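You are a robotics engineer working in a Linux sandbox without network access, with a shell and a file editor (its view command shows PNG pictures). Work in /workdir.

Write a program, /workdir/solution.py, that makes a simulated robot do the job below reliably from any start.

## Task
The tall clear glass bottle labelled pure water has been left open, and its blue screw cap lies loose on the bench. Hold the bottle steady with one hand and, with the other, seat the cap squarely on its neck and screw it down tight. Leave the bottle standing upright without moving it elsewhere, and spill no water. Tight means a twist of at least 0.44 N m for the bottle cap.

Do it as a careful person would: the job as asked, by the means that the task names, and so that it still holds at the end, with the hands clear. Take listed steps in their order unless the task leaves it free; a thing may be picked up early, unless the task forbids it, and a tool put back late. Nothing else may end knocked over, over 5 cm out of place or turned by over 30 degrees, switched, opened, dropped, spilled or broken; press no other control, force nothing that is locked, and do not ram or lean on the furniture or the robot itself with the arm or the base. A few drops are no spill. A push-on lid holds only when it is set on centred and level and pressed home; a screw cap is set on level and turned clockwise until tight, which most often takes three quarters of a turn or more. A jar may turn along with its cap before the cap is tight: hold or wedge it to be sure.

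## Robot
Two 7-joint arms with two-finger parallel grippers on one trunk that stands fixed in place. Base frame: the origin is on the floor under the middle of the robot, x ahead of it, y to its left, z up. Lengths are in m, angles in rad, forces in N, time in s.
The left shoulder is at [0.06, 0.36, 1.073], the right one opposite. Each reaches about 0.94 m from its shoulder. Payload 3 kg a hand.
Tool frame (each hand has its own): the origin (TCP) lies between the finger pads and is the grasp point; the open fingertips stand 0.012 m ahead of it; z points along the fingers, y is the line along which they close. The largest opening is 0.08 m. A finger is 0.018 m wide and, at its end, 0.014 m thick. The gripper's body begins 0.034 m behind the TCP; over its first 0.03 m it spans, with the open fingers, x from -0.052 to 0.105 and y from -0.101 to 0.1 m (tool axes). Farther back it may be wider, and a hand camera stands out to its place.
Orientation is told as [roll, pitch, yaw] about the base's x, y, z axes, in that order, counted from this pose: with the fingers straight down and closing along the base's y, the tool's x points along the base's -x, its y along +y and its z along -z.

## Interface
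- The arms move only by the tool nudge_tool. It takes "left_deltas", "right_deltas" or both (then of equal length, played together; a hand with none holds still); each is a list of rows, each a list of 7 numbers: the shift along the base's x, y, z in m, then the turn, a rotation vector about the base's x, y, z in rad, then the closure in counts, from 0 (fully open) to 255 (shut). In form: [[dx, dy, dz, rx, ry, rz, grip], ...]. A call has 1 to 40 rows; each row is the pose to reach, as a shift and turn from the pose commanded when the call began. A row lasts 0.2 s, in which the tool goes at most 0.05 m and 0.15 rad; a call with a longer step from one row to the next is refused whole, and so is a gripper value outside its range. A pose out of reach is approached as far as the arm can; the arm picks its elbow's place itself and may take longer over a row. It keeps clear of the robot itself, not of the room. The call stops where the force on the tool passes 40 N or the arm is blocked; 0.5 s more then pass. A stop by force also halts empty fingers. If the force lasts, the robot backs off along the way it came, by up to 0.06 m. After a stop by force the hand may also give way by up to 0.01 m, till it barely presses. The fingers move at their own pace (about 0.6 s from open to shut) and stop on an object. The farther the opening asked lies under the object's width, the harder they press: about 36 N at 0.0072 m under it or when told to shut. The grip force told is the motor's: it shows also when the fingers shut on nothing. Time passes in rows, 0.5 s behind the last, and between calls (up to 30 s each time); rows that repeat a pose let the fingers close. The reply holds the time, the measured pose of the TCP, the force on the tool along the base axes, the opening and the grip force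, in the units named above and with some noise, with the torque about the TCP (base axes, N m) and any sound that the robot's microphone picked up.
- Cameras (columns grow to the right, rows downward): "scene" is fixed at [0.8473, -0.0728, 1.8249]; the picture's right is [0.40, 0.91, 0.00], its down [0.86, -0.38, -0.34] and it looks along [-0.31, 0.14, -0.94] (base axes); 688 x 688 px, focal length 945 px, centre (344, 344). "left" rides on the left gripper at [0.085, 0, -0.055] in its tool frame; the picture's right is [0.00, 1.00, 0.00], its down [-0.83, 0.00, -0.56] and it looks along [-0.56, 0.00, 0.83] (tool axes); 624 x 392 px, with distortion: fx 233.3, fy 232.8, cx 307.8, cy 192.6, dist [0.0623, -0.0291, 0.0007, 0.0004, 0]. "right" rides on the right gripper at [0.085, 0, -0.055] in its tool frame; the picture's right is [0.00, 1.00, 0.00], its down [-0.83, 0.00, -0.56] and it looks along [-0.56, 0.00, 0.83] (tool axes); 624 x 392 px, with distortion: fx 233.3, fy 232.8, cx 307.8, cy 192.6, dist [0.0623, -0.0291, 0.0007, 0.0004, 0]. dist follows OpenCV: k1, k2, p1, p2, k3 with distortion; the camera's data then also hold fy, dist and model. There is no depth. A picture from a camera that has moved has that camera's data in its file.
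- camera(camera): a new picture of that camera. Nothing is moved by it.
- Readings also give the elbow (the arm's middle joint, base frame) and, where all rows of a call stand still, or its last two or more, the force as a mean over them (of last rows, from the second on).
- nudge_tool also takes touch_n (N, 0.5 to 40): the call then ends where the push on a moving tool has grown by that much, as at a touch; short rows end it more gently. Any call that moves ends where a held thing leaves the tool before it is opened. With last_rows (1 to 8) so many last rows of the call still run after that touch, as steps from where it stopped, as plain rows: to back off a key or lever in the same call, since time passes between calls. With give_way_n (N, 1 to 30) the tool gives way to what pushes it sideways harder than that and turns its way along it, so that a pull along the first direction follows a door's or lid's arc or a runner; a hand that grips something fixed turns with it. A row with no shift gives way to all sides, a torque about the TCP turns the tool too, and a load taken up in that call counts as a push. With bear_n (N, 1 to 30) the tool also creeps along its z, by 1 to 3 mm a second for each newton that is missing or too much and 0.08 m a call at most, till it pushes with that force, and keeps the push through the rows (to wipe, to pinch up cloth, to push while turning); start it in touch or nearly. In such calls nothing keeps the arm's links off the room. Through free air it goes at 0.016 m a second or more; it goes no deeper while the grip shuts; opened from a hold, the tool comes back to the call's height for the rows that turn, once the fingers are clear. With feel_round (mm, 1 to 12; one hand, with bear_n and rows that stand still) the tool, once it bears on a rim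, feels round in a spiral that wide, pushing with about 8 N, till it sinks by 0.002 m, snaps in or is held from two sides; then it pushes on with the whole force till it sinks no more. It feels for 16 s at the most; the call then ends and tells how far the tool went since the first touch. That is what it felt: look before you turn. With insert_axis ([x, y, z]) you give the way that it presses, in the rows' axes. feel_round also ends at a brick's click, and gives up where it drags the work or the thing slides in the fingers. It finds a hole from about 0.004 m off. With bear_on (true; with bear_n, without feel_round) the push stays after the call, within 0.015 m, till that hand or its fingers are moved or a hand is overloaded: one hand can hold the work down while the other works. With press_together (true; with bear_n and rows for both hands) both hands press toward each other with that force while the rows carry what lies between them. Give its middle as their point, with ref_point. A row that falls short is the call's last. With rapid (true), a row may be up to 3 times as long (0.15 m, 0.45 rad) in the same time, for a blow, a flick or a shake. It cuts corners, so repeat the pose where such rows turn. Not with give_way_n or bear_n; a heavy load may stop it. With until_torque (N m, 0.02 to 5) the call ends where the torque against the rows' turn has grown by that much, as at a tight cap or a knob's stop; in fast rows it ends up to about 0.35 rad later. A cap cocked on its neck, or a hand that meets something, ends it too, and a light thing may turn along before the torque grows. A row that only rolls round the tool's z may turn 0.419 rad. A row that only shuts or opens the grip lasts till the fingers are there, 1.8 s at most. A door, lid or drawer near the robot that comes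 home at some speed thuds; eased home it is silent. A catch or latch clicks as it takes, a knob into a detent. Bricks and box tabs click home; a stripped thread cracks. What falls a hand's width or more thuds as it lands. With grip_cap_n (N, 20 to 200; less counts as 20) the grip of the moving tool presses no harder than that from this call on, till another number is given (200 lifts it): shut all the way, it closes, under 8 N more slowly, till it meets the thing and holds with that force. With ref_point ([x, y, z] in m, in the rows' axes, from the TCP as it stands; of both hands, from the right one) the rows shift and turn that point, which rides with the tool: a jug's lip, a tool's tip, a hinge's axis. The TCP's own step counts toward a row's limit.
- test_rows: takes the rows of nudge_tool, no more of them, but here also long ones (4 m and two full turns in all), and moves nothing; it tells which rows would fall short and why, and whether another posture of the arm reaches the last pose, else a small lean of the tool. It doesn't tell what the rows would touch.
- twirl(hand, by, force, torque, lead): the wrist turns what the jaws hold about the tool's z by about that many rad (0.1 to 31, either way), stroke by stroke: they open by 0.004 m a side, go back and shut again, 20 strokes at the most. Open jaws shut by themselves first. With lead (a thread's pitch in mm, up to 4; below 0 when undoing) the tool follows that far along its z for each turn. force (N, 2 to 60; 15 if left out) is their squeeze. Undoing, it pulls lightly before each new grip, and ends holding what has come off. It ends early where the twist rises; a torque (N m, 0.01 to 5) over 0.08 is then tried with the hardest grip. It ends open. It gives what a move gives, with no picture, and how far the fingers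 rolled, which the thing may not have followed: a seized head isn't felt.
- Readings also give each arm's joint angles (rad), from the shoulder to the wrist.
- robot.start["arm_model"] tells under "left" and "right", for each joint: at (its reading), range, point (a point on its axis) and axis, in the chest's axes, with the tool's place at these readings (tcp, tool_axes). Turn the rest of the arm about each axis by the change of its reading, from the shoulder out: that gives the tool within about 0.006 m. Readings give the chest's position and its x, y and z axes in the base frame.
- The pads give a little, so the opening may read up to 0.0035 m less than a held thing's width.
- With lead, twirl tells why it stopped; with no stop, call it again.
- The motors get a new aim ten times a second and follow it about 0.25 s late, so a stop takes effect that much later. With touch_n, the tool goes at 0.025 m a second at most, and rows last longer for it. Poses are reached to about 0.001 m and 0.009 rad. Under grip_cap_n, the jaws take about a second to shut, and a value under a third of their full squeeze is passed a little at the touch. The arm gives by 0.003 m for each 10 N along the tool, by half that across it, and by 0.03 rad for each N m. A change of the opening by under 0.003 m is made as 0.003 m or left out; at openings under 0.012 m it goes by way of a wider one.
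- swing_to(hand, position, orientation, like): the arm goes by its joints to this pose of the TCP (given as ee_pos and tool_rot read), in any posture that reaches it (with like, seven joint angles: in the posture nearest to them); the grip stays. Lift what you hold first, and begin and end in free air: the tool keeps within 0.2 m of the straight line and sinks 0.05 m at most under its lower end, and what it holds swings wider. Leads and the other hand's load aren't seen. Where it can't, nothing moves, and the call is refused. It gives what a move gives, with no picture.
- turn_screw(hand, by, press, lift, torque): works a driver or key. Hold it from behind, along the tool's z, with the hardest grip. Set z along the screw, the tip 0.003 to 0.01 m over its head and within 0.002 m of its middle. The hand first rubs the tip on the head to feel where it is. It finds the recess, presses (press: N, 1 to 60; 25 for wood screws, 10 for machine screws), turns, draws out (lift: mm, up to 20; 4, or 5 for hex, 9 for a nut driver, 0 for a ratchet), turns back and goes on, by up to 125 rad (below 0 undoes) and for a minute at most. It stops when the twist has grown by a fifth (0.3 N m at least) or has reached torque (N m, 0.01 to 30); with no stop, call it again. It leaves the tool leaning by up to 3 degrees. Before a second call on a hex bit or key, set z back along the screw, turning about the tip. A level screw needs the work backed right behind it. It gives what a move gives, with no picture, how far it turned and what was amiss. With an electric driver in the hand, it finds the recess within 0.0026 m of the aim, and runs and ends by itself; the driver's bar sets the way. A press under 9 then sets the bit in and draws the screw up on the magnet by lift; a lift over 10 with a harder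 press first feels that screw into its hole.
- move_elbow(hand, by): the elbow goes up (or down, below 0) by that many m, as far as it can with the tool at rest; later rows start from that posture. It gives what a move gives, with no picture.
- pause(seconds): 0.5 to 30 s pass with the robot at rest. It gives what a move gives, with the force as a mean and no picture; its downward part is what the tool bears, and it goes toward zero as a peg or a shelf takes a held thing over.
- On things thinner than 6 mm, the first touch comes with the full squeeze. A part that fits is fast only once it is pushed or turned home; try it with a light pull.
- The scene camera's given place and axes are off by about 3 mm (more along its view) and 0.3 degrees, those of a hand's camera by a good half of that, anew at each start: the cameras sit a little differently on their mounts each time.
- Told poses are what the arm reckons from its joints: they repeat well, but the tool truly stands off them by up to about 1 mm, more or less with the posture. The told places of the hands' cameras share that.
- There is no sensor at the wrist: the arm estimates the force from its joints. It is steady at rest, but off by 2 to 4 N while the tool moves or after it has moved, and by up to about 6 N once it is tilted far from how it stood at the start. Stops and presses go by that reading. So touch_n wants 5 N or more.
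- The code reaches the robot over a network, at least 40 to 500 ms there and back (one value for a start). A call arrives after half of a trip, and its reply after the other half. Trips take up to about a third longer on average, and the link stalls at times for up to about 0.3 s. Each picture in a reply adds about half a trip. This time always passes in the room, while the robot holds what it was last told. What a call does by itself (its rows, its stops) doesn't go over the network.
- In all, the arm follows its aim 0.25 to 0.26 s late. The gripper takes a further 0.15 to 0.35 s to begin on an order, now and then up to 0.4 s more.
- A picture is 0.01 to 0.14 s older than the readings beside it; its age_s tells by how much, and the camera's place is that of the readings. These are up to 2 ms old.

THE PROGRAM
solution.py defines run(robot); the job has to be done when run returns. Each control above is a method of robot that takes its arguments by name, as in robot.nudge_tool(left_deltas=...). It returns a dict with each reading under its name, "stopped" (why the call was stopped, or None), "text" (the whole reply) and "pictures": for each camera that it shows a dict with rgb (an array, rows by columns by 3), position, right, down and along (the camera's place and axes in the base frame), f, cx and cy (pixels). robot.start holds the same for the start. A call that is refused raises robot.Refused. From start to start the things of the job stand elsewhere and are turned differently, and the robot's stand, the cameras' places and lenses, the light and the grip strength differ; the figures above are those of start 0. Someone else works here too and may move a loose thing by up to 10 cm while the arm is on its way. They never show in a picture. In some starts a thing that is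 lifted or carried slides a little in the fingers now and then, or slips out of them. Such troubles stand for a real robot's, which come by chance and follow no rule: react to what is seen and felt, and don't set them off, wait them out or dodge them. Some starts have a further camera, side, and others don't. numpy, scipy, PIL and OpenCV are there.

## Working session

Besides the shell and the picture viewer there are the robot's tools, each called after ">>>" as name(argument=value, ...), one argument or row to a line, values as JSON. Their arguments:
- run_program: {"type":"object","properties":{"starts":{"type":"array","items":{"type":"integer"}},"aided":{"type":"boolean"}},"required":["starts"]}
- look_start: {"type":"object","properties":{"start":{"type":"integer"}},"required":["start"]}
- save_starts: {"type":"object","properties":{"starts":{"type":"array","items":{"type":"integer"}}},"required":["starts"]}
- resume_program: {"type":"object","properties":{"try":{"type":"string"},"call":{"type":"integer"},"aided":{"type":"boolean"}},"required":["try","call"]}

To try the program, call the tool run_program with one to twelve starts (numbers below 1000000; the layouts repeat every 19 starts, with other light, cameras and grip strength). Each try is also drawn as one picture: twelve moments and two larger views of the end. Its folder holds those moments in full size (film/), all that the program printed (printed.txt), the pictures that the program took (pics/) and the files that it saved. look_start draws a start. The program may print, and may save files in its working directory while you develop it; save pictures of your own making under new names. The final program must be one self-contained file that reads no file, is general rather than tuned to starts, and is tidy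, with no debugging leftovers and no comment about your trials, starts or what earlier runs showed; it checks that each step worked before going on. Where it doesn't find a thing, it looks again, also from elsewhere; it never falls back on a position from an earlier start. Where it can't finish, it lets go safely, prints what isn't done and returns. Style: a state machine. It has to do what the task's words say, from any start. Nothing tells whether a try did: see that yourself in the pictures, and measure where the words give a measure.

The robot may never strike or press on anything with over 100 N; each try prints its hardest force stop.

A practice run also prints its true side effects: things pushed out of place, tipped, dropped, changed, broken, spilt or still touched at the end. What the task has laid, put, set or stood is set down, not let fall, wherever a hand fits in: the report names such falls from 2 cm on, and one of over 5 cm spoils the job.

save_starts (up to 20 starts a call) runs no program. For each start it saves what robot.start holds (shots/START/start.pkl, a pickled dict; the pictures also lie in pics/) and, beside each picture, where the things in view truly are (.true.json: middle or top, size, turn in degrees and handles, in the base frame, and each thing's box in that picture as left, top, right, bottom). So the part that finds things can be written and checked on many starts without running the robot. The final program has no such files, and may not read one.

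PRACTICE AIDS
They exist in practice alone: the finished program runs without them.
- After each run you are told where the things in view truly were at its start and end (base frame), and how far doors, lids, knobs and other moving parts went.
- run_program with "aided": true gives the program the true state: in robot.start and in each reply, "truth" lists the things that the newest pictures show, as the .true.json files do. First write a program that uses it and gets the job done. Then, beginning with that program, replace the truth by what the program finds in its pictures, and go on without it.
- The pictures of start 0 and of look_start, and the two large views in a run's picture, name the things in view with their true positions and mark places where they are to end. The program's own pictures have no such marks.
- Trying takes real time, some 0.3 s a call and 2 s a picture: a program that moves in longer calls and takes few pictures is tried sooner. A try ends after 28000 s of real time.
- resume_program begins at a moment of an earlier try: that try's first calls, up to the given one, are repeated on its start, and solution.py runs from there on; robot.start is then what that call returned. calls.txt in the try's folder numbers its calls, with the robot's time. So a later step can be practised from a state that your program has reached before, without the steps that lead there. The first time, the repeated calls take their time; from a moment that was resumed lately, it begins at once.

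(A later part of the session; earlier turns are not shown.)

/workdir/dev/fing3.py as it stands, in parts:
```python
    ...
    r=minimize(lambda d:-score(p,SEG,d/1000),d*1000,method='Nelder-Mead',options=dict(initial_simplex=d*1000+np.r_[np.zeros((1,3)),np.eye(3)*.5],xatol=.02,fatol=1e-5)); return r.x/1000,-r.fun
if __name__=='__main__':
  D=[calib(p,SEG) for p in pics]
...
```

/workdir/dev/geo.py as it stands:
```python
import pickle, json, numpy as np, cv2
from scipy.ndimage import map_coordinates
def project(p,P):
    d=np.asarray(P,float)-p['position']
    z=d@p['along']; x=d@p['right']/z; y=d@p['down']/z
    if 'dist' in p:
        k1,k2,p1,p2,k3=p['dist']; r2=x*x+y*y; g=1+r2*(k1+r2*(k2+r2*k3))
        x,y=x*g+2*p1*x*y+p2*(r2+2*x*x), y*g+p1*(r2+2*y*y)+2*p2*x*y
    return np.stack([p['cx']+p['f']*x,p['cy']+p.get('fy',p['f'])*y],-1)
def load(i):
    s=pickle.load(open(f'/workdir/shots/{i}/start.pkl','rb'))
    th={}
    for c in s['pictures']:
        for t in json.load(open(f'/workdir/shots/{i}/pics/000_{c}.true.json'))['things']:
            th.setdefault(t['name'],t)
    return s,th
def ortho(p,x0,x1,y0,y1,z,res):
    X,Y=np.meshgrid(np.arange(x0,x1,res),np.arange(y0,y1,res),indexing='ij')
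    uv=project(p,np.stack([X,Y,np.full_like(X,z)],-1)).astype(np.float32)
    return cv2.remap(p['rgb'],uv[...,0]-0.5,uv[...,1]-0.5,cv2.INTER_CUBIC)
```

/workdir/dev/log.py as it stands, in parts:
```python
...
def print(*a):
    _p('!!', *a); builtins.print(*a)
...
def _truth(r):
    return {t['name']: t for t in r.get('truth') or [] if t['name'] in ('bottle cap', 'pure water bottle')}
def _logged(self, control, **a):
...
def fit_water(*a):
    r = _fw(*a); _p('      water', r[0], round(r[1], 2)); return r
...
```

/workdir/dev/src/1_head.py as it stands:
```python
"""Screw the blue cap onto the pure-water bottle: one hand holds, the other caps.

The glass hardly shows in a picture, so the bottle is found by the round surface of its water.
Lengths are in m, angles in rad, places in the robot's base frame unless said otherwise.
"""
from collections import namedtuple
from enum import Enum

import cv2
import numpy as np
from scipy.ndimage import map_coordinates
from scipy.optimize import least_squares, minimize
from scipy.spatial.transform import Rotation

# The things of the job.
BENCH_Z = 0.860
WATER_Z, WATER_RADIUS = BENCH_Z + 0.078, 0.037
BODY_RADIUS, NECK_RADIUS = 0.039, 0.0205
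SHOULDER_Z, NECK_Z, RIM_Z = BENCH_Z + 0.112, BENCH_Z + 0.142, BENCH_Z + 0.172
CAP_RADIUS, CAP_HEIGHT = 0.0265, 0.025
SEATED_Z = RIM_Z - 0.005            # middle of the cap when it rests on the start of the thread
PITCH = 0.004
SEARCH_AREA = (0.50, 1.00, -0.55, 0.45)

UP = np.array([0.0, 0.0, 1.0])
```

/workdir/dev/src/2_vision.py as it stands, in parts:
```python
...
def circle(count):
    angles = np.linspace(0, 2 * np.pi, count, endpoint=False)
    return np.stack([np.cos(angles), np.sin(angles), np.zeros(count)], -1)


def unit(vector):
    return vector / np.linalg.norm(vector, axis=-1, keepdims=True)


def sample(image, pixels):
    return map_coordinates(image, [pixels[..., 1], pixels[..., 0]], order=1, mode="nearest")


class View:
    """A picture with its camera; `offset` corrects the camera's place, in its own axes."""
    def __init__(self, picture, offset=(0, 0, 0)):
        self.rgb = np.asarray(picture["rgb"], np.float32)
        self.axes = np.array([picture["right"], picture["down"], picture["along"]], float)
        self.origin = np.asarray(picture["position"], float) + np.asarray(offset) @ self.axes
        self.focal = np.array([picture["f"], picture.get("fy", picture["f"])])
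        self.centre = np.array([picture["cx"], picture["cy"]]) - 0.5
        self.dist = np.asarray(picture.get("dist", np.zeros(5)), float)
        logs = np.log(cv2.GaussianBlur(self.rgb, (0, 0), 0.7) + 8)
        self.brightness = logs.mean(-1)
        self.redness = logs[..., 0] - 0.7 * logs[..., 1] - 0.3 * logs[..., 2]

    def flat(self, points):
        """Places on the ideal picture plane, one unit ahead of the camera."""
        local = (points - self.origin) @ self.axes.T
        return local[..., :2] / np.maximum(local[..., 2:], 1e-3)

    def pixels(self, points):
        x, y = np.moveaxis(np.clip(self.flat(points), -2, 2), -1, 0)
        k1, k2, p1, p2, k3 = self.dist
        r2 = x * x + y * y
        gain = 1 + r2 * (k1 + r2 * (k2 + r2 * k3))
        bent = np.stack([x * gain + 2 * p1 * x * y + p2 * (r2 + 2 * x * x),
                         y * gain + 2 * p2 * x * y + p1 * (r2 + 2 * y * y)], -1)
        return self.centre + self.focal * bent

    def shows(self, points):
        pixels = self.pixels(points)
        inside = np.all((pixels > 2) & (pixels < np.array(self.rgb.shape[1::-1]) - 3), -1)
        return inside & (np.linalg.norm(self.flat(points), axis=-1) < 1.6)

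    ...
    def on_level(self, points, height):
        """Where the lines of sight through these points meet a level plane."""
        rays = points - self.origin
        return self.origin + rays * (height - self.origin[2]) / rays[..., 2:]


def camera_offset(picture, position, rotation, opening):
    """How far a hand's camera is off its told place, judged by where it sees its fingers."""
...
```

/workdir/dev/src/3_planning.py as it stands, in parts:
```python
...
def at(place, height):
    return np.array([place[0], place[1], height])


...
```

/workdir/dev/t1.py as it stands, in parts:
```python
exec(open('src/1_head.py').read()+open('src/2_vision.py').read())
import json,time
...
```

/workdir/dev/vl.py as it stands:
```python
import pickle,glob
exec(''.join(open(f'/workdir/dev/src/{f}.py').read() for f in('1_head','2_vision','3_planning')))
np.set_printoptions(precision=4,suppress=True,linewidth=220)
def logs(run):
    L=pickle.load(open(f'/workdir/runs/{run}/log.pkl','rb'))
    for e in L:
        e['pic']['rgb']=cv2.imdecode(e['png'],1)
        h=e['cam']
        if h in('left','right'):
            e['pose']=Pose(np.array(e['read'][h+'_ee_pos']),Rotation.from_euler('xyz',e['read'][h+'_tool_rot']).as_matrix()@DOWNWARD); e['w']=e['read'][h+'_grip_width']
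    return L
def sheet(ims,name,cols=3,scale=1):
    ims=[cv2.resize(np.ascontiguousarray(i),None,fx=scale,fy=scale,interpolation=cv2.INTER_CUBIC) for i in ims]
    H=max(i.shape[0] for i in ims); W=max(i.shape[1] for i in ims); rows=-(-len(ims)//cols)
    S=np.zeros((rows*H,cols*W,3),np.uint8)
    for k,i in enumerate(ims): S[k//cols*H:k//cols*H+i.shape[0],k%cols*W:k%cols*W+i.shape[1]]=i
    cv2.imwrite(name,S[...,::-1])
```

```bash
cd /workdir/dev; cat > prep.py <<'E'
exec(open('vl.py').read())
import os,sys
from geo import load
def offsets(run):
    """all logged views of a run with the median camera offset"""
    f=f'/workdir/runs/{run}/off.pkl'; L=logs(run)
    if not os.path.exists(f):
        O={'left':[],'right':[]}
        for e in L:
            if e['cam'] in O:
                o=camera_offset(e['pic'],*e['pose'],e['w'])
                if o is not None: O[e['cam']].append(o)
        pickle.dump({h:np.median(O[h],0) if O[h] else np.zeros(3) for h in O},open(f,'wb'))
    O=pickle.load(open(f,'rb'))
    for e in L: e['off']=O.get(e['cam'],np.zeros(3)); e['run']=run
    return L
def runs(*pats): return sorted(os.path.basename(os.path.dirname(f)) for p in pats for f in glob.glob(f'/workdir/runs/{p}/log.pkl'))
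E
cat > t5.py <<'E'
exec(open('prep.py').read())
def edges(view,centre):
    spokes=circle(96); pixel=np.linalg.norm(centre-view.origin)/view.focal[0]
    radii=WATER_RADIUS+np.linspace(-1,1,41)*(0.0015+2*pixel)
    points=centre+spokes[:,None]*radii[:,None]; pixels=view.pixels(points)
    tone=sample(view.redness,pixels)+0.3*sample(view.brightness,pixels)
    tone=(np.roll(tone,1,0)+2*tone+np.roll(tone,-1,0))/4
    rise=np.gradient(cv2.GaussianBlur(tone,(0,1),0.7*pixel/(radii[1]-radii[0])),axis=1); peak=rise.argmax(1)
    edge=points[np.arange(96),peak]; return edge[view.shows(edge)&(peak>0)&(peak<40)],pixel
for run in runs('010*','012*'):
  for e in offsets(run):
    if e['cam'] not in('left','right') or 'pure water bottle' not in e['truth'] or e['state'] not in('do_hold','do_seat'): continue
    b=np.array(e['truth']['pure water bottle']['centre']); v=View(e['pic'],e['off'])
    c,seen=fit_water(v,b)
    if seen<0.6: continue
    E,px=edges(v,c)
    r=least_squares(lambda u:(np.linalg.norm(v.on_level(E,u[0])[:,:2]-b[:2]-u[2]*side,axis=1)-u[1])/px,[0.937,0.037,0],loss='cauchy',f_scale=0.7,x_scale=0.001).x if (side:=e['pose'].axes[:2,1]) is not None else 0
    fw=unit((b-v.origin)[:2]); d=b-v.origin
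    print(run,e['state'][3:],'elev %.0f dist %.2f seen %.2f'%(np.degrees(np.arctan2(v.origin[2]-0.937,np.hypot(*d[:2]))),np.linalg.norm(c-v.origin),seen),'err fwd %5.1f side %5.1f z %.4f'%((c-b)[:2]@fw*1e3,(c-b)[:2]@side*1e3,c[2]),'| given xy: z %.4f r %.4f'%(r[0],r[1]))
E
python t5.py
```

```text
010_start0 hold elev 56 dist 0.32 seen 1.00 err fwd   2.4 side  -0.5 z 0.9332 | given xy: z 0.9367 r 0.0365
010_start0 hold elev 22 dist 0.19 seen 0.85 err fwd   2.7 side  -0.0 z 0.9371 | given xy: z 0.9382 r 0.0364
010_start0 hold elev 34 dist 0.13 seen 0.88 err fwd   1.7 side  -0.3 z 0.9362 | given xy: z 0.9374 r 0.0364
010_start0 hold elev 48 dist 0.10 seen 1.00 err fwd   1.0 side  -0.8 z 0.9359 | given xy: z 0.9370 r 0.0365
010_start0 seat elev 64 dist 0.20 seen 0.96 err fwd   2.0 side   0.7 z 0.9348 | given xy: z 0.9388 r 0.0362
010_start1 hold elev 56 dist 0.32 seen 0.97 err fwd   2.3 side   0.4 z 0.9347 | given xy: z 0.9381 r 0.0365
010_start1 hold elev 23 dist 0.19 seen 0.76 err fwd   3.0 side   0.6 z 0.9373 | given xy: z 0.9385 r 0.0364
010_start1 hold elev 34 dist 0.13 seen 0.96 err fwd   1.6 side   0.8 z 0.9370 | given xy: z 0.9380 r 0.0365
010_start1 hold elev 49 dist 0.10 seen 1.00 err fwd   1.0 side   0.6 z 0.9366 | given xy: z 0.9377 r 0.0364
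010_start1 seat elev 62 dist 0.20 seen 0.84 err fwd   2.3 side   0.5 z 0.9355 | given xy: z 0.9399 r 0.0361
010_start1 seat elev 59 dist 0.17 seen 0.94 err fwd   3.2 side   0.6 z 0.9354 | given xy: z 0.9407 r 0.0357
010_start3 hold elev 57 dist 0.31 seen 1.00 err fwd   1.8 side  -1.0 z 0.9331 | given xy: z 0.9359 r 0.0366
010_start3 hold elev 22 dist 0.19 seen 0.88 err fwd   2.9 side  -0.2 z 0.9361 | given xy: z 0.9373 r 0.0364
010_start3 hold elev 34 dist 0.13 seen 1.00 err fwd   1.8 side  -0.2 z 0.9360 | given xy: z 0.9372 r 0.0364
010_start3 hold elev 50 dist 0.09 seen 1.00 err fwd   0.7 side  -0.5 z 0.9357 | given xy: z 0.9365 r 0.0365
010_start3 seat elev 54 dist 0.18 seen 0.97 err fwd   2.0 side   0.5 z 0.9364 | given xy: z 0.9391 r 0.0363
010_start3 seat elev 53 dist 0.17 seen 0.96 err fwd   1.9 side   0.3 z 0.9364 | given xy: z 0.9389 r 0.0363
010_start3 seat elev 55 dist 0.18 seen 0.97 err fwd   2.0 side   0.3 z 0.9359 | given xy: z 0.9388 r 0.0363
010_start3 seat elev 50 dist 0.16 seen 1.00 err fwd   2.4 side   0.6 z 0.9364 | given xy: z 0.9391 r 0.0361
012_start13 hold elev 55 dist 0.30 seen 1.00 err fwd   1.9 side   0.2 z 0.9334 | given xy: z 0.9362 r 0.0366
012_start13 hold elev 49 dist 0.19 seen 1.00 err fwd   1.5 side   0.4 z 0.9343 | given xy: z 0.9360 r 0.0366
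012_start13 hold elev 36 dist 0.13 seen 0.98 err fwd   1.6 side   0.0 z 0.9357 | given xy: z 0.9368 r 0.0364
012_start13 hold elev 49 dist 0.10 seen 1.00 err fwd   0.7 side   0.5 z 0.9358 | given xy: z 0.9367 r 0.0366
012_start13 seat elev 52 dist 0.17 seen 1.00 err fwd   1.9 side  -0.4 z 0.9354 | given xy: z 0.9377 r 0.0363
012_start13 seat elev 46 dist 0.15 seen 0.96 err fwd   2.1 side   0.0 z 0.9355 | given xy: z 0.9376 r 0.0363
012_start2 hold elev 56 dist 0.29 seen 0.99 err fwd   2.7 side   0.9 z 0.9345 | given xy: z 0.9386 r 0.0364
012_start2 hold elev 50 dist 0.19 seen 0.98 err fwd   2.5 side   1.0 z 0.9355 | given xy: z 0.9385 r 0.0362
012_start2 hold elev 36 dist 0.13 seen 1.00 err fwd   2.1 side   1.4 z 0.9368 | given xy: z 0.9384 r 0.0362
012_start2 hold elev 50 dist 0.10 seen 1.00 err fwd   1.5 side   1.7 z 0.9364 | given xy: z 0.9382 r 0.0361
012_start2 seat elev 62 dist 0.20 seen 0.89 err fwd   1.3 side   1.8 z 0.9341 | given xy: z 0.9366 r 0.0365
012_start2 seat elev 58 dist 0.18 seen 0.95 err fwd   2.2 side   1.6 z 0.9344 | given xy: z 0.9380 r 0.0361
012_start28 hold elev 56 dist 0.29 seen 1.00 err fwd   1.6 side  -0.1 z 0.9328 | given xy: z 0.9351 r 0.0366
012_start28 hold elev 50 dist 0.19 seen 1.00 err fwd   1.2 side  -0.4 z 0.9342 | given xy: z 0.9356 r 0.0366
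012_start28 hold elev 36 dist 0.13 seen 0.95 err fwd   1.5 side   0.0 z 0.9355 | given xy: z 0.9365 r 0.0365
012_start28 hold elev 50 dist 0.10 seen 1.00 err fwd   0.6 side   0.0 z 0.9354 | given xy: z 0.9361 r 0.0366
012_start28 seat elev 57 dist 0.18 seen 0.91 err fwd   2.1 side   0.0 z 0.9358 | given xy: z 0.9391 r 0.0362
012_start28 seat elev 52 dist 0.16 seen 0.89 err fwd   1.9 side   0.6 z 0.9361 | given xy: z 0.9386 r 0.0363
012_start4 hold elev 55 dist 0.30 seen 1.00 err fwd   2.0 side   1.3 z 0.9340 | given xy: z 0.9368 r 0.0366
012_start4 hold elev 49 dist 0.19 seen 1.00 err fwd   1.6 side   1.0 z 0.9349 | given xy: z 0.9368 r 0.0365
012_start4 hold elev 35 dist 0.13 seen 0.86 err fwd   1.1 side   0.6 z 0.9365 | given xy: z 0.9373 r 0.0366
012_start4 hold elev 49 dist 0.10 seen 0.99 err fwd   0.5 side   0.4 z 0.9360 | given xy: z 0.9366 r 0.0367
012_start4 seat elev 57 dist 0.18 seen 0.98 err fwd   1.5 side   0.4 z 0.9355 | given xy: z 0.9377 r 0.0364
012_start4 seat elev 52 dist 0.15 seen 0.98 err fwd   1.9 side   0.2 z 0.9360 | given xy: z 0.9384 r 0.0363
012_start6 hold elev 55 dist 0.30 seen 0.99 err fwd   1.3 side  -0.6 z 0.9328 | given xy: z 0.9347 r 0.0367
012_start6 hold elev 49 dist 0.19 seen 1.00 err fwd   1.2 side  -0.0 z 0.9336 | given xy: z 0.9350 r 0.0366
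012_start6 hold elev 35 dist 0.13 seen 1.00 err fwd   1.2 side  -0.1 z 0.9348 | given xy: z 0.9357 r 0.0366
012_start6 hold elev 49 dist 0.10 seen 1.00 err fwd   0.8 side   0.1 z 0.9348 | given xy: z 0.9357 r 0.0365
012_start6 seat elev 54 dist 0.18 seen 0.82 err fwd   2.7 side   0.4 z 0.9359 | given xy: z 0.9396 r 0.0360
012_start6 seat elev 49 dist 0.16 seen 0.86 err fwd   2.6 side  -0.3 z 0.9366 | given xy: z 0.9395 r 0.0361
```

```bash
cd /workdir/dev; sed -i 's/WATER_Z, WATER_RADIUS = BENCH_Z + 0.078, 0.037/WATER_Z, WATER_RADIUS = BENCH_Z + 0.077, 0.0365/' src/1_head.py
python t5.py | awk '{k=$2" "int($6*20+0.5); n[k]++; f[k]+=$11; ff[k]+=$11*$11; s[k]+=$13; ss[k]+=$13*$13; z[k]+=$15} END{for(k in n) printf "%s n%d fwd %.2f sd %.2f side %.2f sd %.2f z %.4f\n",k,n[k],f[k]/n[k],sqrt(ff[k]/n[k]-(f[k]/n[k])^2),s[k]/n[k],sqrt(ss[k]/n[k]-(s[k]/n[k])^2),z[k]/n[k]}' | sort
python - <<'E'
p='src/2_vision.py'; s=open(p).read()
s=s.replace('''    def pixels(self, points):
        x, y = np.moveaxis(np.clip(self.flat(points), -2, 2), -1, 0)
''','''    def pixels(self, points):
        return self.bend(self.flat(points))

    def bend(self, flat):
        x, y = np.moveaxis(np.clip(flat, -2, 2), -1, 0)
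''')
s=s.replace('''        self.redness =''','''        self.blueness = cv2.GaussianBlur(self.rgb[..., 2] - self.rgb[..., :2].mean(-1), (0, 0), 0.8)
        self.redness =''')
open(p,'w').write(s)
E
cat > t6.py <<'E'
exec(open('prep.py').read())
def rims(centre,axis,P):
    side=unit(np.cross(axis,[0.31,0.83,0.46])); ring=circle(72)[:,:2]@[side,np.cross(axis,side)]
    return centre+np.concatenate([r*ring+h*axis for r,h in P])
def edge_points(view,pts,width):
    hull=cv2.convexHull(view.flat(pts).astype(np.float32))[:,0].astype(float); hull=np.vstack([hull,hull[:1]])
    run=np.append(0,np.cumsum(np.linalg.norm(np.diff(hull,axis=0),axis=1))); s=np.linspace(0,run[-1],96,endpoint=False)
    P=np.stack([np.interp(s,run,hull[:,i]) for i in(0,1)],-1)
    N=unit((np.roll(P,-1,0)-np.roll(P,1,0))[:,::-1]*[1,-1])
    off=np.arange(-width,width+0.01,0.25)/view.focal[0]
    prof=sample(view.blueness,view.bend(P[:,None]+N[:,None]*off[:,None])); prof=(np.roll(prof,1,0)+2*prof+np.roll(prof,-1,0))/4
    drop=-np.gradient(cv2.GaussianBlur(prof,(0,1),2),axis=1)*4; k=drop.argmax(1)
    return P+N*off[k][:,None],N,drop.max(1),off[k]*view.focal[0]
if __name__=='__main__':
  P0=[(0.0262,-0.0125),(0.0262,0.0112),(0.025,0.0125)]
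  D=[];ims=[]
  for run in runs('010*','012*'):
    for e in offsets(run):
      if e['cam'] not in('left','right') or 'bottle cap' not in e['truth'] or e['state']!='do_pick' or e['w']<0.06: continue
      c=at(e['truth']['bottle cap']['centre'],0.8725); v=View(e['pic'],e['off'])
      E,N,S,o=edge_points(v,rims(c,UP,P0),4); D.append((v,c,E,N,S))
      if np.linalg.norm(c-v.origin)<0.12:
        im=cv2.resize(e['pic']['rgb'],None,fx=3,fy=3,interpolation=cv2.INTER_CUBIC)
        for p in v.bend(E): cv2.circle(im,tuple(((p+0.5)*3).astype(int)),1,(255,255,0),-1)
        for p in v.pixels(rims(c,UP,P0)): cv2.circle(im,tuple(((p+0.5)*3).astype(int)),0,(255,0,0),-1)
        ims.append(im[600:1080,660:1200])
  sheet(ims[:9],'a.png',3)
  def res(u):
    P=[(u[0],-0.0125),(u[1],u[2]-u[3]),(u[1]-u[3],u[2])]
    return np.concatenate([((v.flat(rims(c+[*u[4+2*i:6+2*i],0],UP,P))@N.T).max(0)-(E*N).sum(1))*v.focal[0] for i,(v,c,E,N,S) in enumerate(D)])
  r=least_squares(res,[0.0262,0.0262,0.0125,0.0013]+[0]*(2*len(D)),loss='cauchy',f_scale=0.5,x_scale=0.001)
  print(r.x[:4]*1e3,np.median(np.abs(r.fun))); print((r.x[4:].reshape(-1,3,2)*1e3).round(1).reshape(-1,6))
E
python t6.py
```

```text
hold 2 n10 fwd 0.04 sd 0.29 side 0.18 sd 0.65 z 0.9368
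hold 3 n6 fwd 0.10 sd 0.35 side 0.42 sd 0.60 z 0.9372
hold 4 n8 fwd 0.15 sd 0.50 side 0.29 sd 0.50 z 0.9370
hold 6 n8 fwd -0.24 sd 0.48 side 0.06 sd 0.73 z 0.9369
seat 3 n13 fwd 0.82 sd 0.45 side 0.37 sd 0.47 z 0.9376
seat 4 n4 fwd 0.68 sd 0.41 side 0.75 sd 0.66 z 0.9373
[26.6625 26.9502 13.2829  1.9082] 0.20521874187860917
[[ 0.7 -0.   0.1  0.2  0.3 -0. ]
 [ 0.4 -0.9  0.8 -0.3  1.1 -0.2]
 [-0.3  0.   1.  -0.1  2.1 -0.7]
 [-0.8 -0.3 -0.1 -0.4  0.3 -0.6]
 [-0.2  0.9 -0.3  0.3  0.9  1. ]
 [-1.  -0.3  0.1  0.   0.   0.1]
 [ 0.6 -0.   0.5 -0.6  0.5 -0.7]
 [ 0.3 -0.5  0.4 -0.3  1.1 -0.7]
 [-0.7  2.   0.5  1.4  2.2  1.5]]
```

View /workdir/dev/a.png

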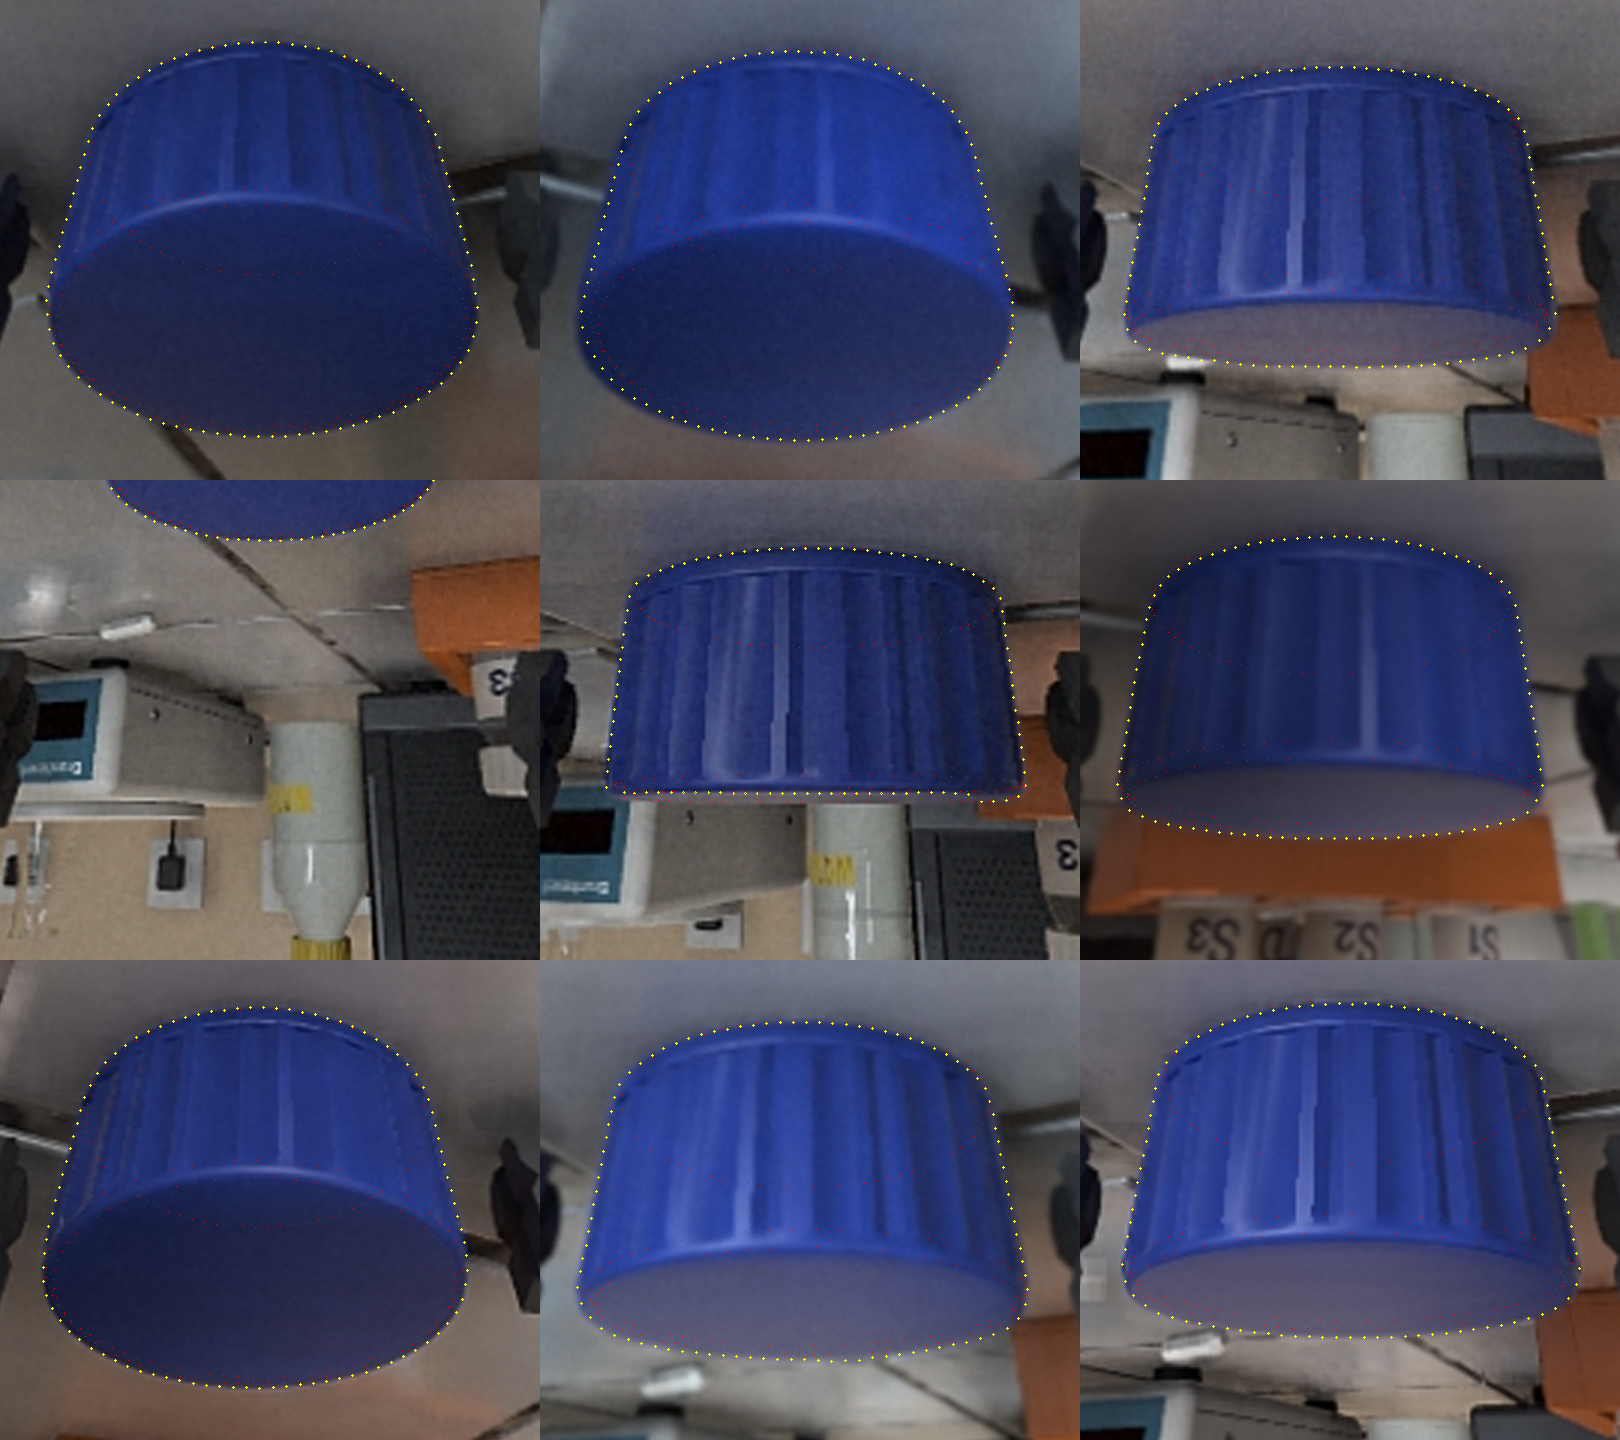

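```bash
cd /workdir/dev; cat > t7.py <<'E'
__name__='x'; exec(open('t6.py').read())
P0=[(0.0262,-0.0125),(0.0262,0.0112),(0.025,0.0125)]
D=[]; R=runs('010*','012*')
for k,run in enumerate(R):
    for e in offsets(run):
      if e['cam'] not in('left','right') or 'bottle cap' not in e['truth'] or e['state']!='do_pick': continue
      c=at(e['truth']['bottle cap']['centre'],0.8725); v=View(e['pic'],e['off'])
      E,N,S,o=edge_points(v,rims(c,UP,P0),4); D.append((v,c,E,N,S,k))
def res(u):
    P=[(u[0],u[4]),(u[1],u[2]-u[3]),(u[1]-u[3],u[2])]; O=u[5:].reshape(-1,3)
    return np.concatenate([((v.flat(rims(c+O[k],UP,P))@N.T).max(0)-(E*N).sum(1))*v.focal[0] for v,c,E,N,S,k in D]+[O.ravel()*500,O.mean(0)*1e5])
r=least_squares(res,[0.0262,0.0262,0.0125,0.0013,-0.0125]+[0]*(3*len(R)),loss='soft_l1',f_scale=0.5,x_scale=0.001)
print(r.x[:5]*1e3,np.median(np.abs(r.fun))); print((r.x[5:].reshape(-1,3)*1e3).round(1).tolist())
E
python t7.py
```

```text
[ 26.9185  26.4758  13.1171   0.8888 -11.4957] 0.2766108670427364
[[0.3, 0.1, -0.4], [0.5, -0.6, 0.2], [0.1, 0.3, 0.4], [0.3, -0.7, -1.0], [-0.6, 0.1, 0.3], [-0.4, -0.2, -0.1], [-0.0, -0.4, 0.0], [-0.1, -0.2, 0.2], [-0.1, 0.9, 0.4]]
```

```bash
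cd /workdir; ls; ls dev dev/src runs; cat dev/src/1_head.py dev/src/2_vision.py
```

```text
dev
pics
runs
shots
solution.py
start0
dev:
a.png
b.png
crop.py
crop_left.png
crop_right.png
crop_scene.png
e1.py
e2.py
e3.py
e4.py
e5.py
enh.py
fing.py
fing2.py
fing3.py
fpics.pkl
fseg.pkl
geo.py
h.py
kin.py
lib.py
log.py
mk.sh
ov.py
ov2.py
plan1.py
prep.py
ring.py
scenes.png
sl.sh
src
t1.py
t2.py
t3.py
t4.py
t5.py
t6.py
t7.py
vl.py
w.py

dev/src:
1_head.py
2_vision.py
3_planning.py
4_hand.py
5_job.py

runs:
002_start0
003_start0
004_start0
005_start0
009_start0
010_start0
010_start1
010_start3
011_start13
011_start15
011_start2
011_start28
011_start4
011_start6
012_start13
012_start15
012_start2
012_start28
012_start4
012_start6
"""Screw the blue cap onto the pure-water bottle: one hand holds, the other caps.

The glass hardly shows in a picture, so the bottle is found by the round surface of its water.
Lengths are in m, angles in rad, places in the robot's base frame unless said otherwise.
"""
from collections import namedtuple
from enum import Enum

import cv2
import numpy as np
from scipy.ndimage import map_coordinates
from scipy.optimize import least_squares, minimize
from scipy.spatial.transform import Rotation

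# The things of the job.
BENCH_Z = 0.860
WATER_Z, WATER_RADIUS = BENCH_Z + 0.077, 0.0365
BODY_RADIUS, NECK_RADIUS = 0.039, 0.0205
SHOULDER_Z, NECK_Z, RIM_Z = BENCH_Z + 0.112, BENCH_Z + 0.142, BENCH_Z + 0.172
CAP_RADIUS, CAP_HEIGHT = 0.0265, 0.025
SEATED_Z = RIM_Z - 0.005            # middle of the cap when it rests on the start of the thread
PITCH = 0.004
SEARCH_AREA = (0.50, 1.00, -0.55, 0.45)

UP = np.array([0.0, 0.0, 1.0])


# ---------------------------------------------------------------------------- vision

# Edges of a finger as its hand's camera sees them, brighter on their outer side. Each is two
# points in tool axes, with y counted from the pad's face.
FINGER_EDGES = np.array([
    [[0.009, 0.0090, 0.009], [0.009, 0.0092, -0.005]],
    [[0.007, 0.0084, -0.006], [-0.007, 0.0084, -0.006]],
    [[0.0096, 0.0092, -0.0095], [0.0104, 0.0163, -0.0215]],
    [[0.0105, 0.0115, -0.0245], [0.0105, 0.0113, -0.031]],
    [[0.009, 0.001, 0.0088], [0.009, 0.007, 0.0088]],
    [[-0.009, 0.007, -0.0059], [-0.009, 0.001, -0.0059]],
    [[0.009, 0.0143, -0.005], [0.009, 0.0142, 0.008]],
    [[0.0104, 0.0242, -0.0215], [0.0096, 0.0163, -0.0085]]])

Cap = namedtuple("Cap", "centre axis misfit")


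def circle(count):
    angles = np.linspace(0, 2 * np.pi, count, endpoint=False)
    return np.stack([np.cos(angles), np.sin(angles), np.zeros(count)], -1)


def unit(vector):
    return vector / np.linalg.norm(vector, axis=-1, keepdims=True)


def sample(image, pixels):
    return map_coordinates(image, [pixels[..., 1], pixels[..., 0]], order=1, mode="nearest")


class View:
    """A picture with its camera; `offset` corrects the camera's place, in its own axes."""

    def __init__(self, picture, offset=(0, 0, 0)):
        self.rgb = np.asarray(picture["rgb"], np.float32)
        self.axes = np.array([picture["right"], picture["down"], picture["along"]], float)
        self.origin = np.asarray(picture["position"], float) + np.asarray(offset) @ self.axes
        self.focal = np.array([picture["f"], picture.get("fy", picture["f"])])
        self.centre = np.array([picture["cx"], picture["cy"]]) - 0.5
        self.dist = np.asarray(picture.get("dist", np.zeros(5)), float)
        logs = np.log(cv2.GaussianBlur(self.rgb, (0, 0), 0.7) + 8)
        self.brightness = logs.mean(-1)
        self.blueness = cv2.GaussianBlur(self.rgb[..., 2] - self.rgb[..., :2].mean(-1), (0, 0), 0.8)
        self.redness = logs[..., 0] - 0.7 * logs[..., 1] - 0.3 * logs[..., 2]

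    def flat(self, points):
        """Places on the ideal picture plane, one unit ahead of the camera."""
        local = (points - self.origin) @ self.axes.T
        return local[..., :2] / np.maximum(local[..., 2:], 1e-3)

    def pixels(self, points):
        return self.bend(self.flat(points))

    def bend(self, flat):
        x, y = np.moveaxis(np.clip(flat, -2, 2), -1, 0)
        k1, k2, p1, p2, k3 = self.dist
        r2 = x * x + y * y
        gain = 1 + r2 * (k1 + r2 * (k2 + r2 * k3))
        bent = np.stack([x * gain + 2 * p1 * x * y + p2 * (r2 + 2 * x * x),
                         y * gain + 2 * p2 * x * y + p1 * (r2 + 2 * y * y)], -1)
        return self.centre + self.focal * bent

    def shows(self, points):
        pixels = self.pixels(points)
        inside = np.all((pixels > 2) & (pixels < np.array(self.rgb.shape[1::-1]) - 3), -1)
        return inside & (np.linalg.norm(self.flat(points), axis=-1) < 1.6)

    def unbend(self, pixels):
        matrix = np.array([[self.focal[0], 0, self.centre[0]], [0, self.focal[1], self.centre[1]], [0, 0, 1]])
        return cv2.undistortPoints(np.asarray(pixels, float).reshape(-1, 1, 2), matrix, self.dist).reshape(-1, 2)

    def on_level(self, points, height):
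        """Where the lines of sight through these points meet a level plane."""
        rays = points - self.origin
        return self.origin + rays * (height - self.origin[2]) / rays[..., 2:]


def camera_offset(picture, position, rotation, opening):
    """How far a hand's camera is off its told place, judged by where it sees its fingers."""
    view = View(picture)
    slopes = np.gradient(cv2.GaussianBlur(view.brightness, (0, 0), 0.7))[::-1]
    share = np.linspace(0, 1, 10)[:, None]
    finger = FINGER_EDGES[:, :1] * (1 - share) + FINGER_EDGES[:, 1:] * share + [0, opening / 2, 0]
    points = position + np.stack([finger * [1, -1, 1], finger]) @ rotation.T
    run = np.diff(view.pixels(points[:, :, [0, -1]]), axis=2)
    outward = unit(run[..., ::-1] * [-1, 1]) * np.array([1, -1]).reshape(2, 1, 1, 1)

    def mismatch(offset_mm):
        pixels = view.pixels(points - offset_mm @ view.axes / 1000)
        rise = sum(sample(slopes[i], pixels) * outward[..., i] for i in (0, 1))
        return -np.tanh(rise / 0.2).mean()

    steps = np.arange(-6, 6.1, 1.5)
    first = min(np.stack(np.meshgrid(steps, steps, steps), -1).reshape(-1, 3), key=mismatch)
    best = minimize(mismatch, first, method="Nelder-Mead",
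                    options={"initial_simplex": first + np.vstack([np.zeros(3), np.eye(3)]), "xatol": 0.02})
    return best.x / 1000 if best.fun < -0.4 else None


def ring_scores(view, grid, cell):
    """For each place of the grid, how much it looks like a dull greenish disc of the water's size."""
    reach = int(WATER_RADIUS / cell) + 4
    across = np.mgrid[-reach:reach + 1, -reach:reach + 1] * cell
    radius = np.hypot(*across) + 1e-9
    ring = np.exp(-0.5 * ((radius - WATER_RADIUS) / 0.0012) ** 2)
    kernels = across / radius * ring / ring.sum()
    pixels, shown = view.pixels(grid), view.shows(grid)
    scores = 0
    for image, blur, noise, weight in ((view.redness, 1.0, 0.003, 0.6), (view.brightness, 0.7, 0.01, 0.4)):
        slopes = np.array(np.gradient(cv2.GaussianBlur(sample(image, pixels), (0, 0), blur)), float)
        slopes *= shown / np.sqrt((slopes ** 2).sum(0) + noise ** 2)
        scores = scores + weight * sum(cv2.filter2D(slopes[i], -1, kernels[i]) for i in (0, 1))
    return scores


def search_water(views, area):
    """The place in the area on which the views agree best, and the sum of their scores for it."""
    cell, rim = 0.002, 0.05
    x, y = np.meshgrid(np.arange(area[0] - rim, area[1] + rim, cell),
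                       np.arange(area[2] - rim, area[3] + rim, cell), indexing="ij")
    grid = np.stack([x, y, np.full_like(x, WATER_Z)], -1)
    total = 0
    for view in views:
        scores = ring_scores(view, grid, cell)
        far = np.linalg.norm(view.origin - grid.mean((0, 1))) > 0.6
        total = total + 0.9 * cv2.dilate(scores, np.ones((5, 5) if far else (3, 3))) + 0.1 * scores
    inner = (slice(round(rim / cell), -round(rim / cell)),) * 2
    best = np.unravel_index(np.argmax(total[inner]), total[inner].shape)
    return grid[inner][best], total[inner][best]


def fit_water(view, guess):
    """Fit the water's edge near a guess: its middle, and the share of the edge that was seen."""
    spokes, centre = circle(96), np.array([guess[0], guess[1], WATER_Z])
    pixel = np.linalg.norm(centre - view.origin) / view.focal[0]
    for width in (0.004, 0.002, 0.0015):
        radii = WATER_RADIUS + np.linspace(-1, 1, 41) * (width + 2 * pixel)
        points = centre + spokes[:, None] * radii[:, None]
        pixels = view.pixels(points)
        tone = sample(view.redness, pixels) + 0.3 * sample(view.brightness, pixels)
        tone = (np.roll(tone, 1, 0) + 2 * tone + np.roll(tone, -1, 0)) / 4
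        rise = np.gradient(cv2.GaussianBlur(tone, (0, 1), 0.7 * pixel / (radii[1] - radii[0])), axis=1)
        peak = rise.argmax(1)
        edge = points[np.arange(len(spokes)), peak]
        edge = edge[view.shows(edge) & (peak > 0) & (peak < len(radii) - 1)]
        if len(edge) < 20:
            return centre, 0.0

        def misses(trial):
            return np.linalg.norm(view.on_level(edge, trial[2]) - trial, axis=1) - WATER_RADIUS

        centre = least_squares(lambda c: np.append(misses(c) / pixel, (c[2] - WATER_Z) / 0.002), centre,
                               loss="cauchy", f_scale=0.7, x_scale=0.001).x
    return centre, np.sum(np.abs(misses(centre)) < pixel + 0.0003) / len(spokes)


def blue_outlines(view):
    """The outlines of the deep blue patches in a view, on its ideal picture plane."""
    rgb = cv2.GaussianBlur(view.rgb, (0, 0), 0.7)
    excess = rgb[..., 2] - rgb[..., :2].max(-1)
    deep = (excess > 0.22 * (2 * rgb[..., 2] - excess + 10)).astype(np.uint8)
    count, labels, stats, _ = cv2.connectedComponentsWithStats(cv2.morphologyEx(deep, cv2.MORPH_OPEN, np.ones((3, 3))))
    outlines = []
    for label in range(1, count):
        if stats[label, cv2.CC_STAT_AREA] < 60:
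            continue
        patch = (labels == label).astype(np.uint8)
        near = cv2.dilate(patch, np.ones((7, 7)))
        border = (patch > 0) & (cv2.erode(patch, np.ones((9, 9))) == 0)
        level = (np.percentile(excess[border], 65) + np.median(excess[(near > 0) & (patch == 0)]).clip(-10, 10)) / 2
        left, top, wide, high = cv2.boundingRect(near)
        fine = cv2.resize((excess * near)[top:top + high, left:left + wide], None, fx=4, fy=4)
        contours, _ = cv2.findContours((fine > level).astype(np.uint8), cv2.RETR_EXTERNAL, cv2.CHAIN_APPROX_NONE)
        if contours:
            outlines.append(view.unbend((max(contours, key=len)[:, 0] - 1.5) / 4 + [left, top]))
    return outlines


def cap_rims(centre, axis):
    """Points on the two round edges of a cap."""
    side = unit(np.cross(axis, [0.31, 0.83, 0.46]))
    rim = CAP_RADIUS * circle(72)[:, :2] @ [side, np.cross(axis, side)]
    return centre + np.concatenate([rim + axis * CAP_HEIGHT / 2, rim - axis * CAP_HEIGHT / 2])


def fit_cap(view, outline, pose_of, first):
    """Fit a cap to an outline. `pose_of` turns the unknowns into the cap's middle and axis."""
    normals = circle(36)[:, :2].T
    extent = (outline @ normals).max(0)

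    def misses(unknowns):
        return ((view.flat(cap_rims(*pose_of(unknowns))) @ normals).max(0) - extent) * view.focal[0]

    best = least_squares(misses, first, loss="soft_l1", x_scale="jac", diff_step=1e-5)
    size = np.ptp(outline, axis=0).mean() * view.focal[0]
    return Cap(*pose_of(best.x), np.abs(best.fun).mean() / (size + 20))


def caps_at(view, height):
    """Each blue patch of a view taken for a level cap with its middle at this height, best first."""
    caps = []
    for outline in blue_outlines(view):
        ray = np.append(outline.mean(0), 1) @ view.axes
        if ray[2] * (height - view.origin[2]) > 0:
            first = view.on_level(view.origin + ray, height)[:2]
            caps.append(fit_cap(view, outline, lambda xy: (np.append(xy, height), UP), first))
    return sorted(caps, key=lambda cap: cap.misfit)


def cap_in_hand(view, pose):
    """The cap between a hand's fingers, or None."""
    outlines = blue_outlines(view)
    if not outlines:
        return None
    cap = fit_cap(view, max(outlines, key=len), lambda centre: (centre, UP), pose.position)
    return cap if cap.misfit < 0.02 and np.linalg.norm(cap.centre - pose.position) < 0.02 else None


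def in_area(place):
    return SEARCH_AREA[0] < place[0] < SEARCH_AREA[1] and SEARCH_AREA[2] < place[1] < SEARCH_AREA[3]
```

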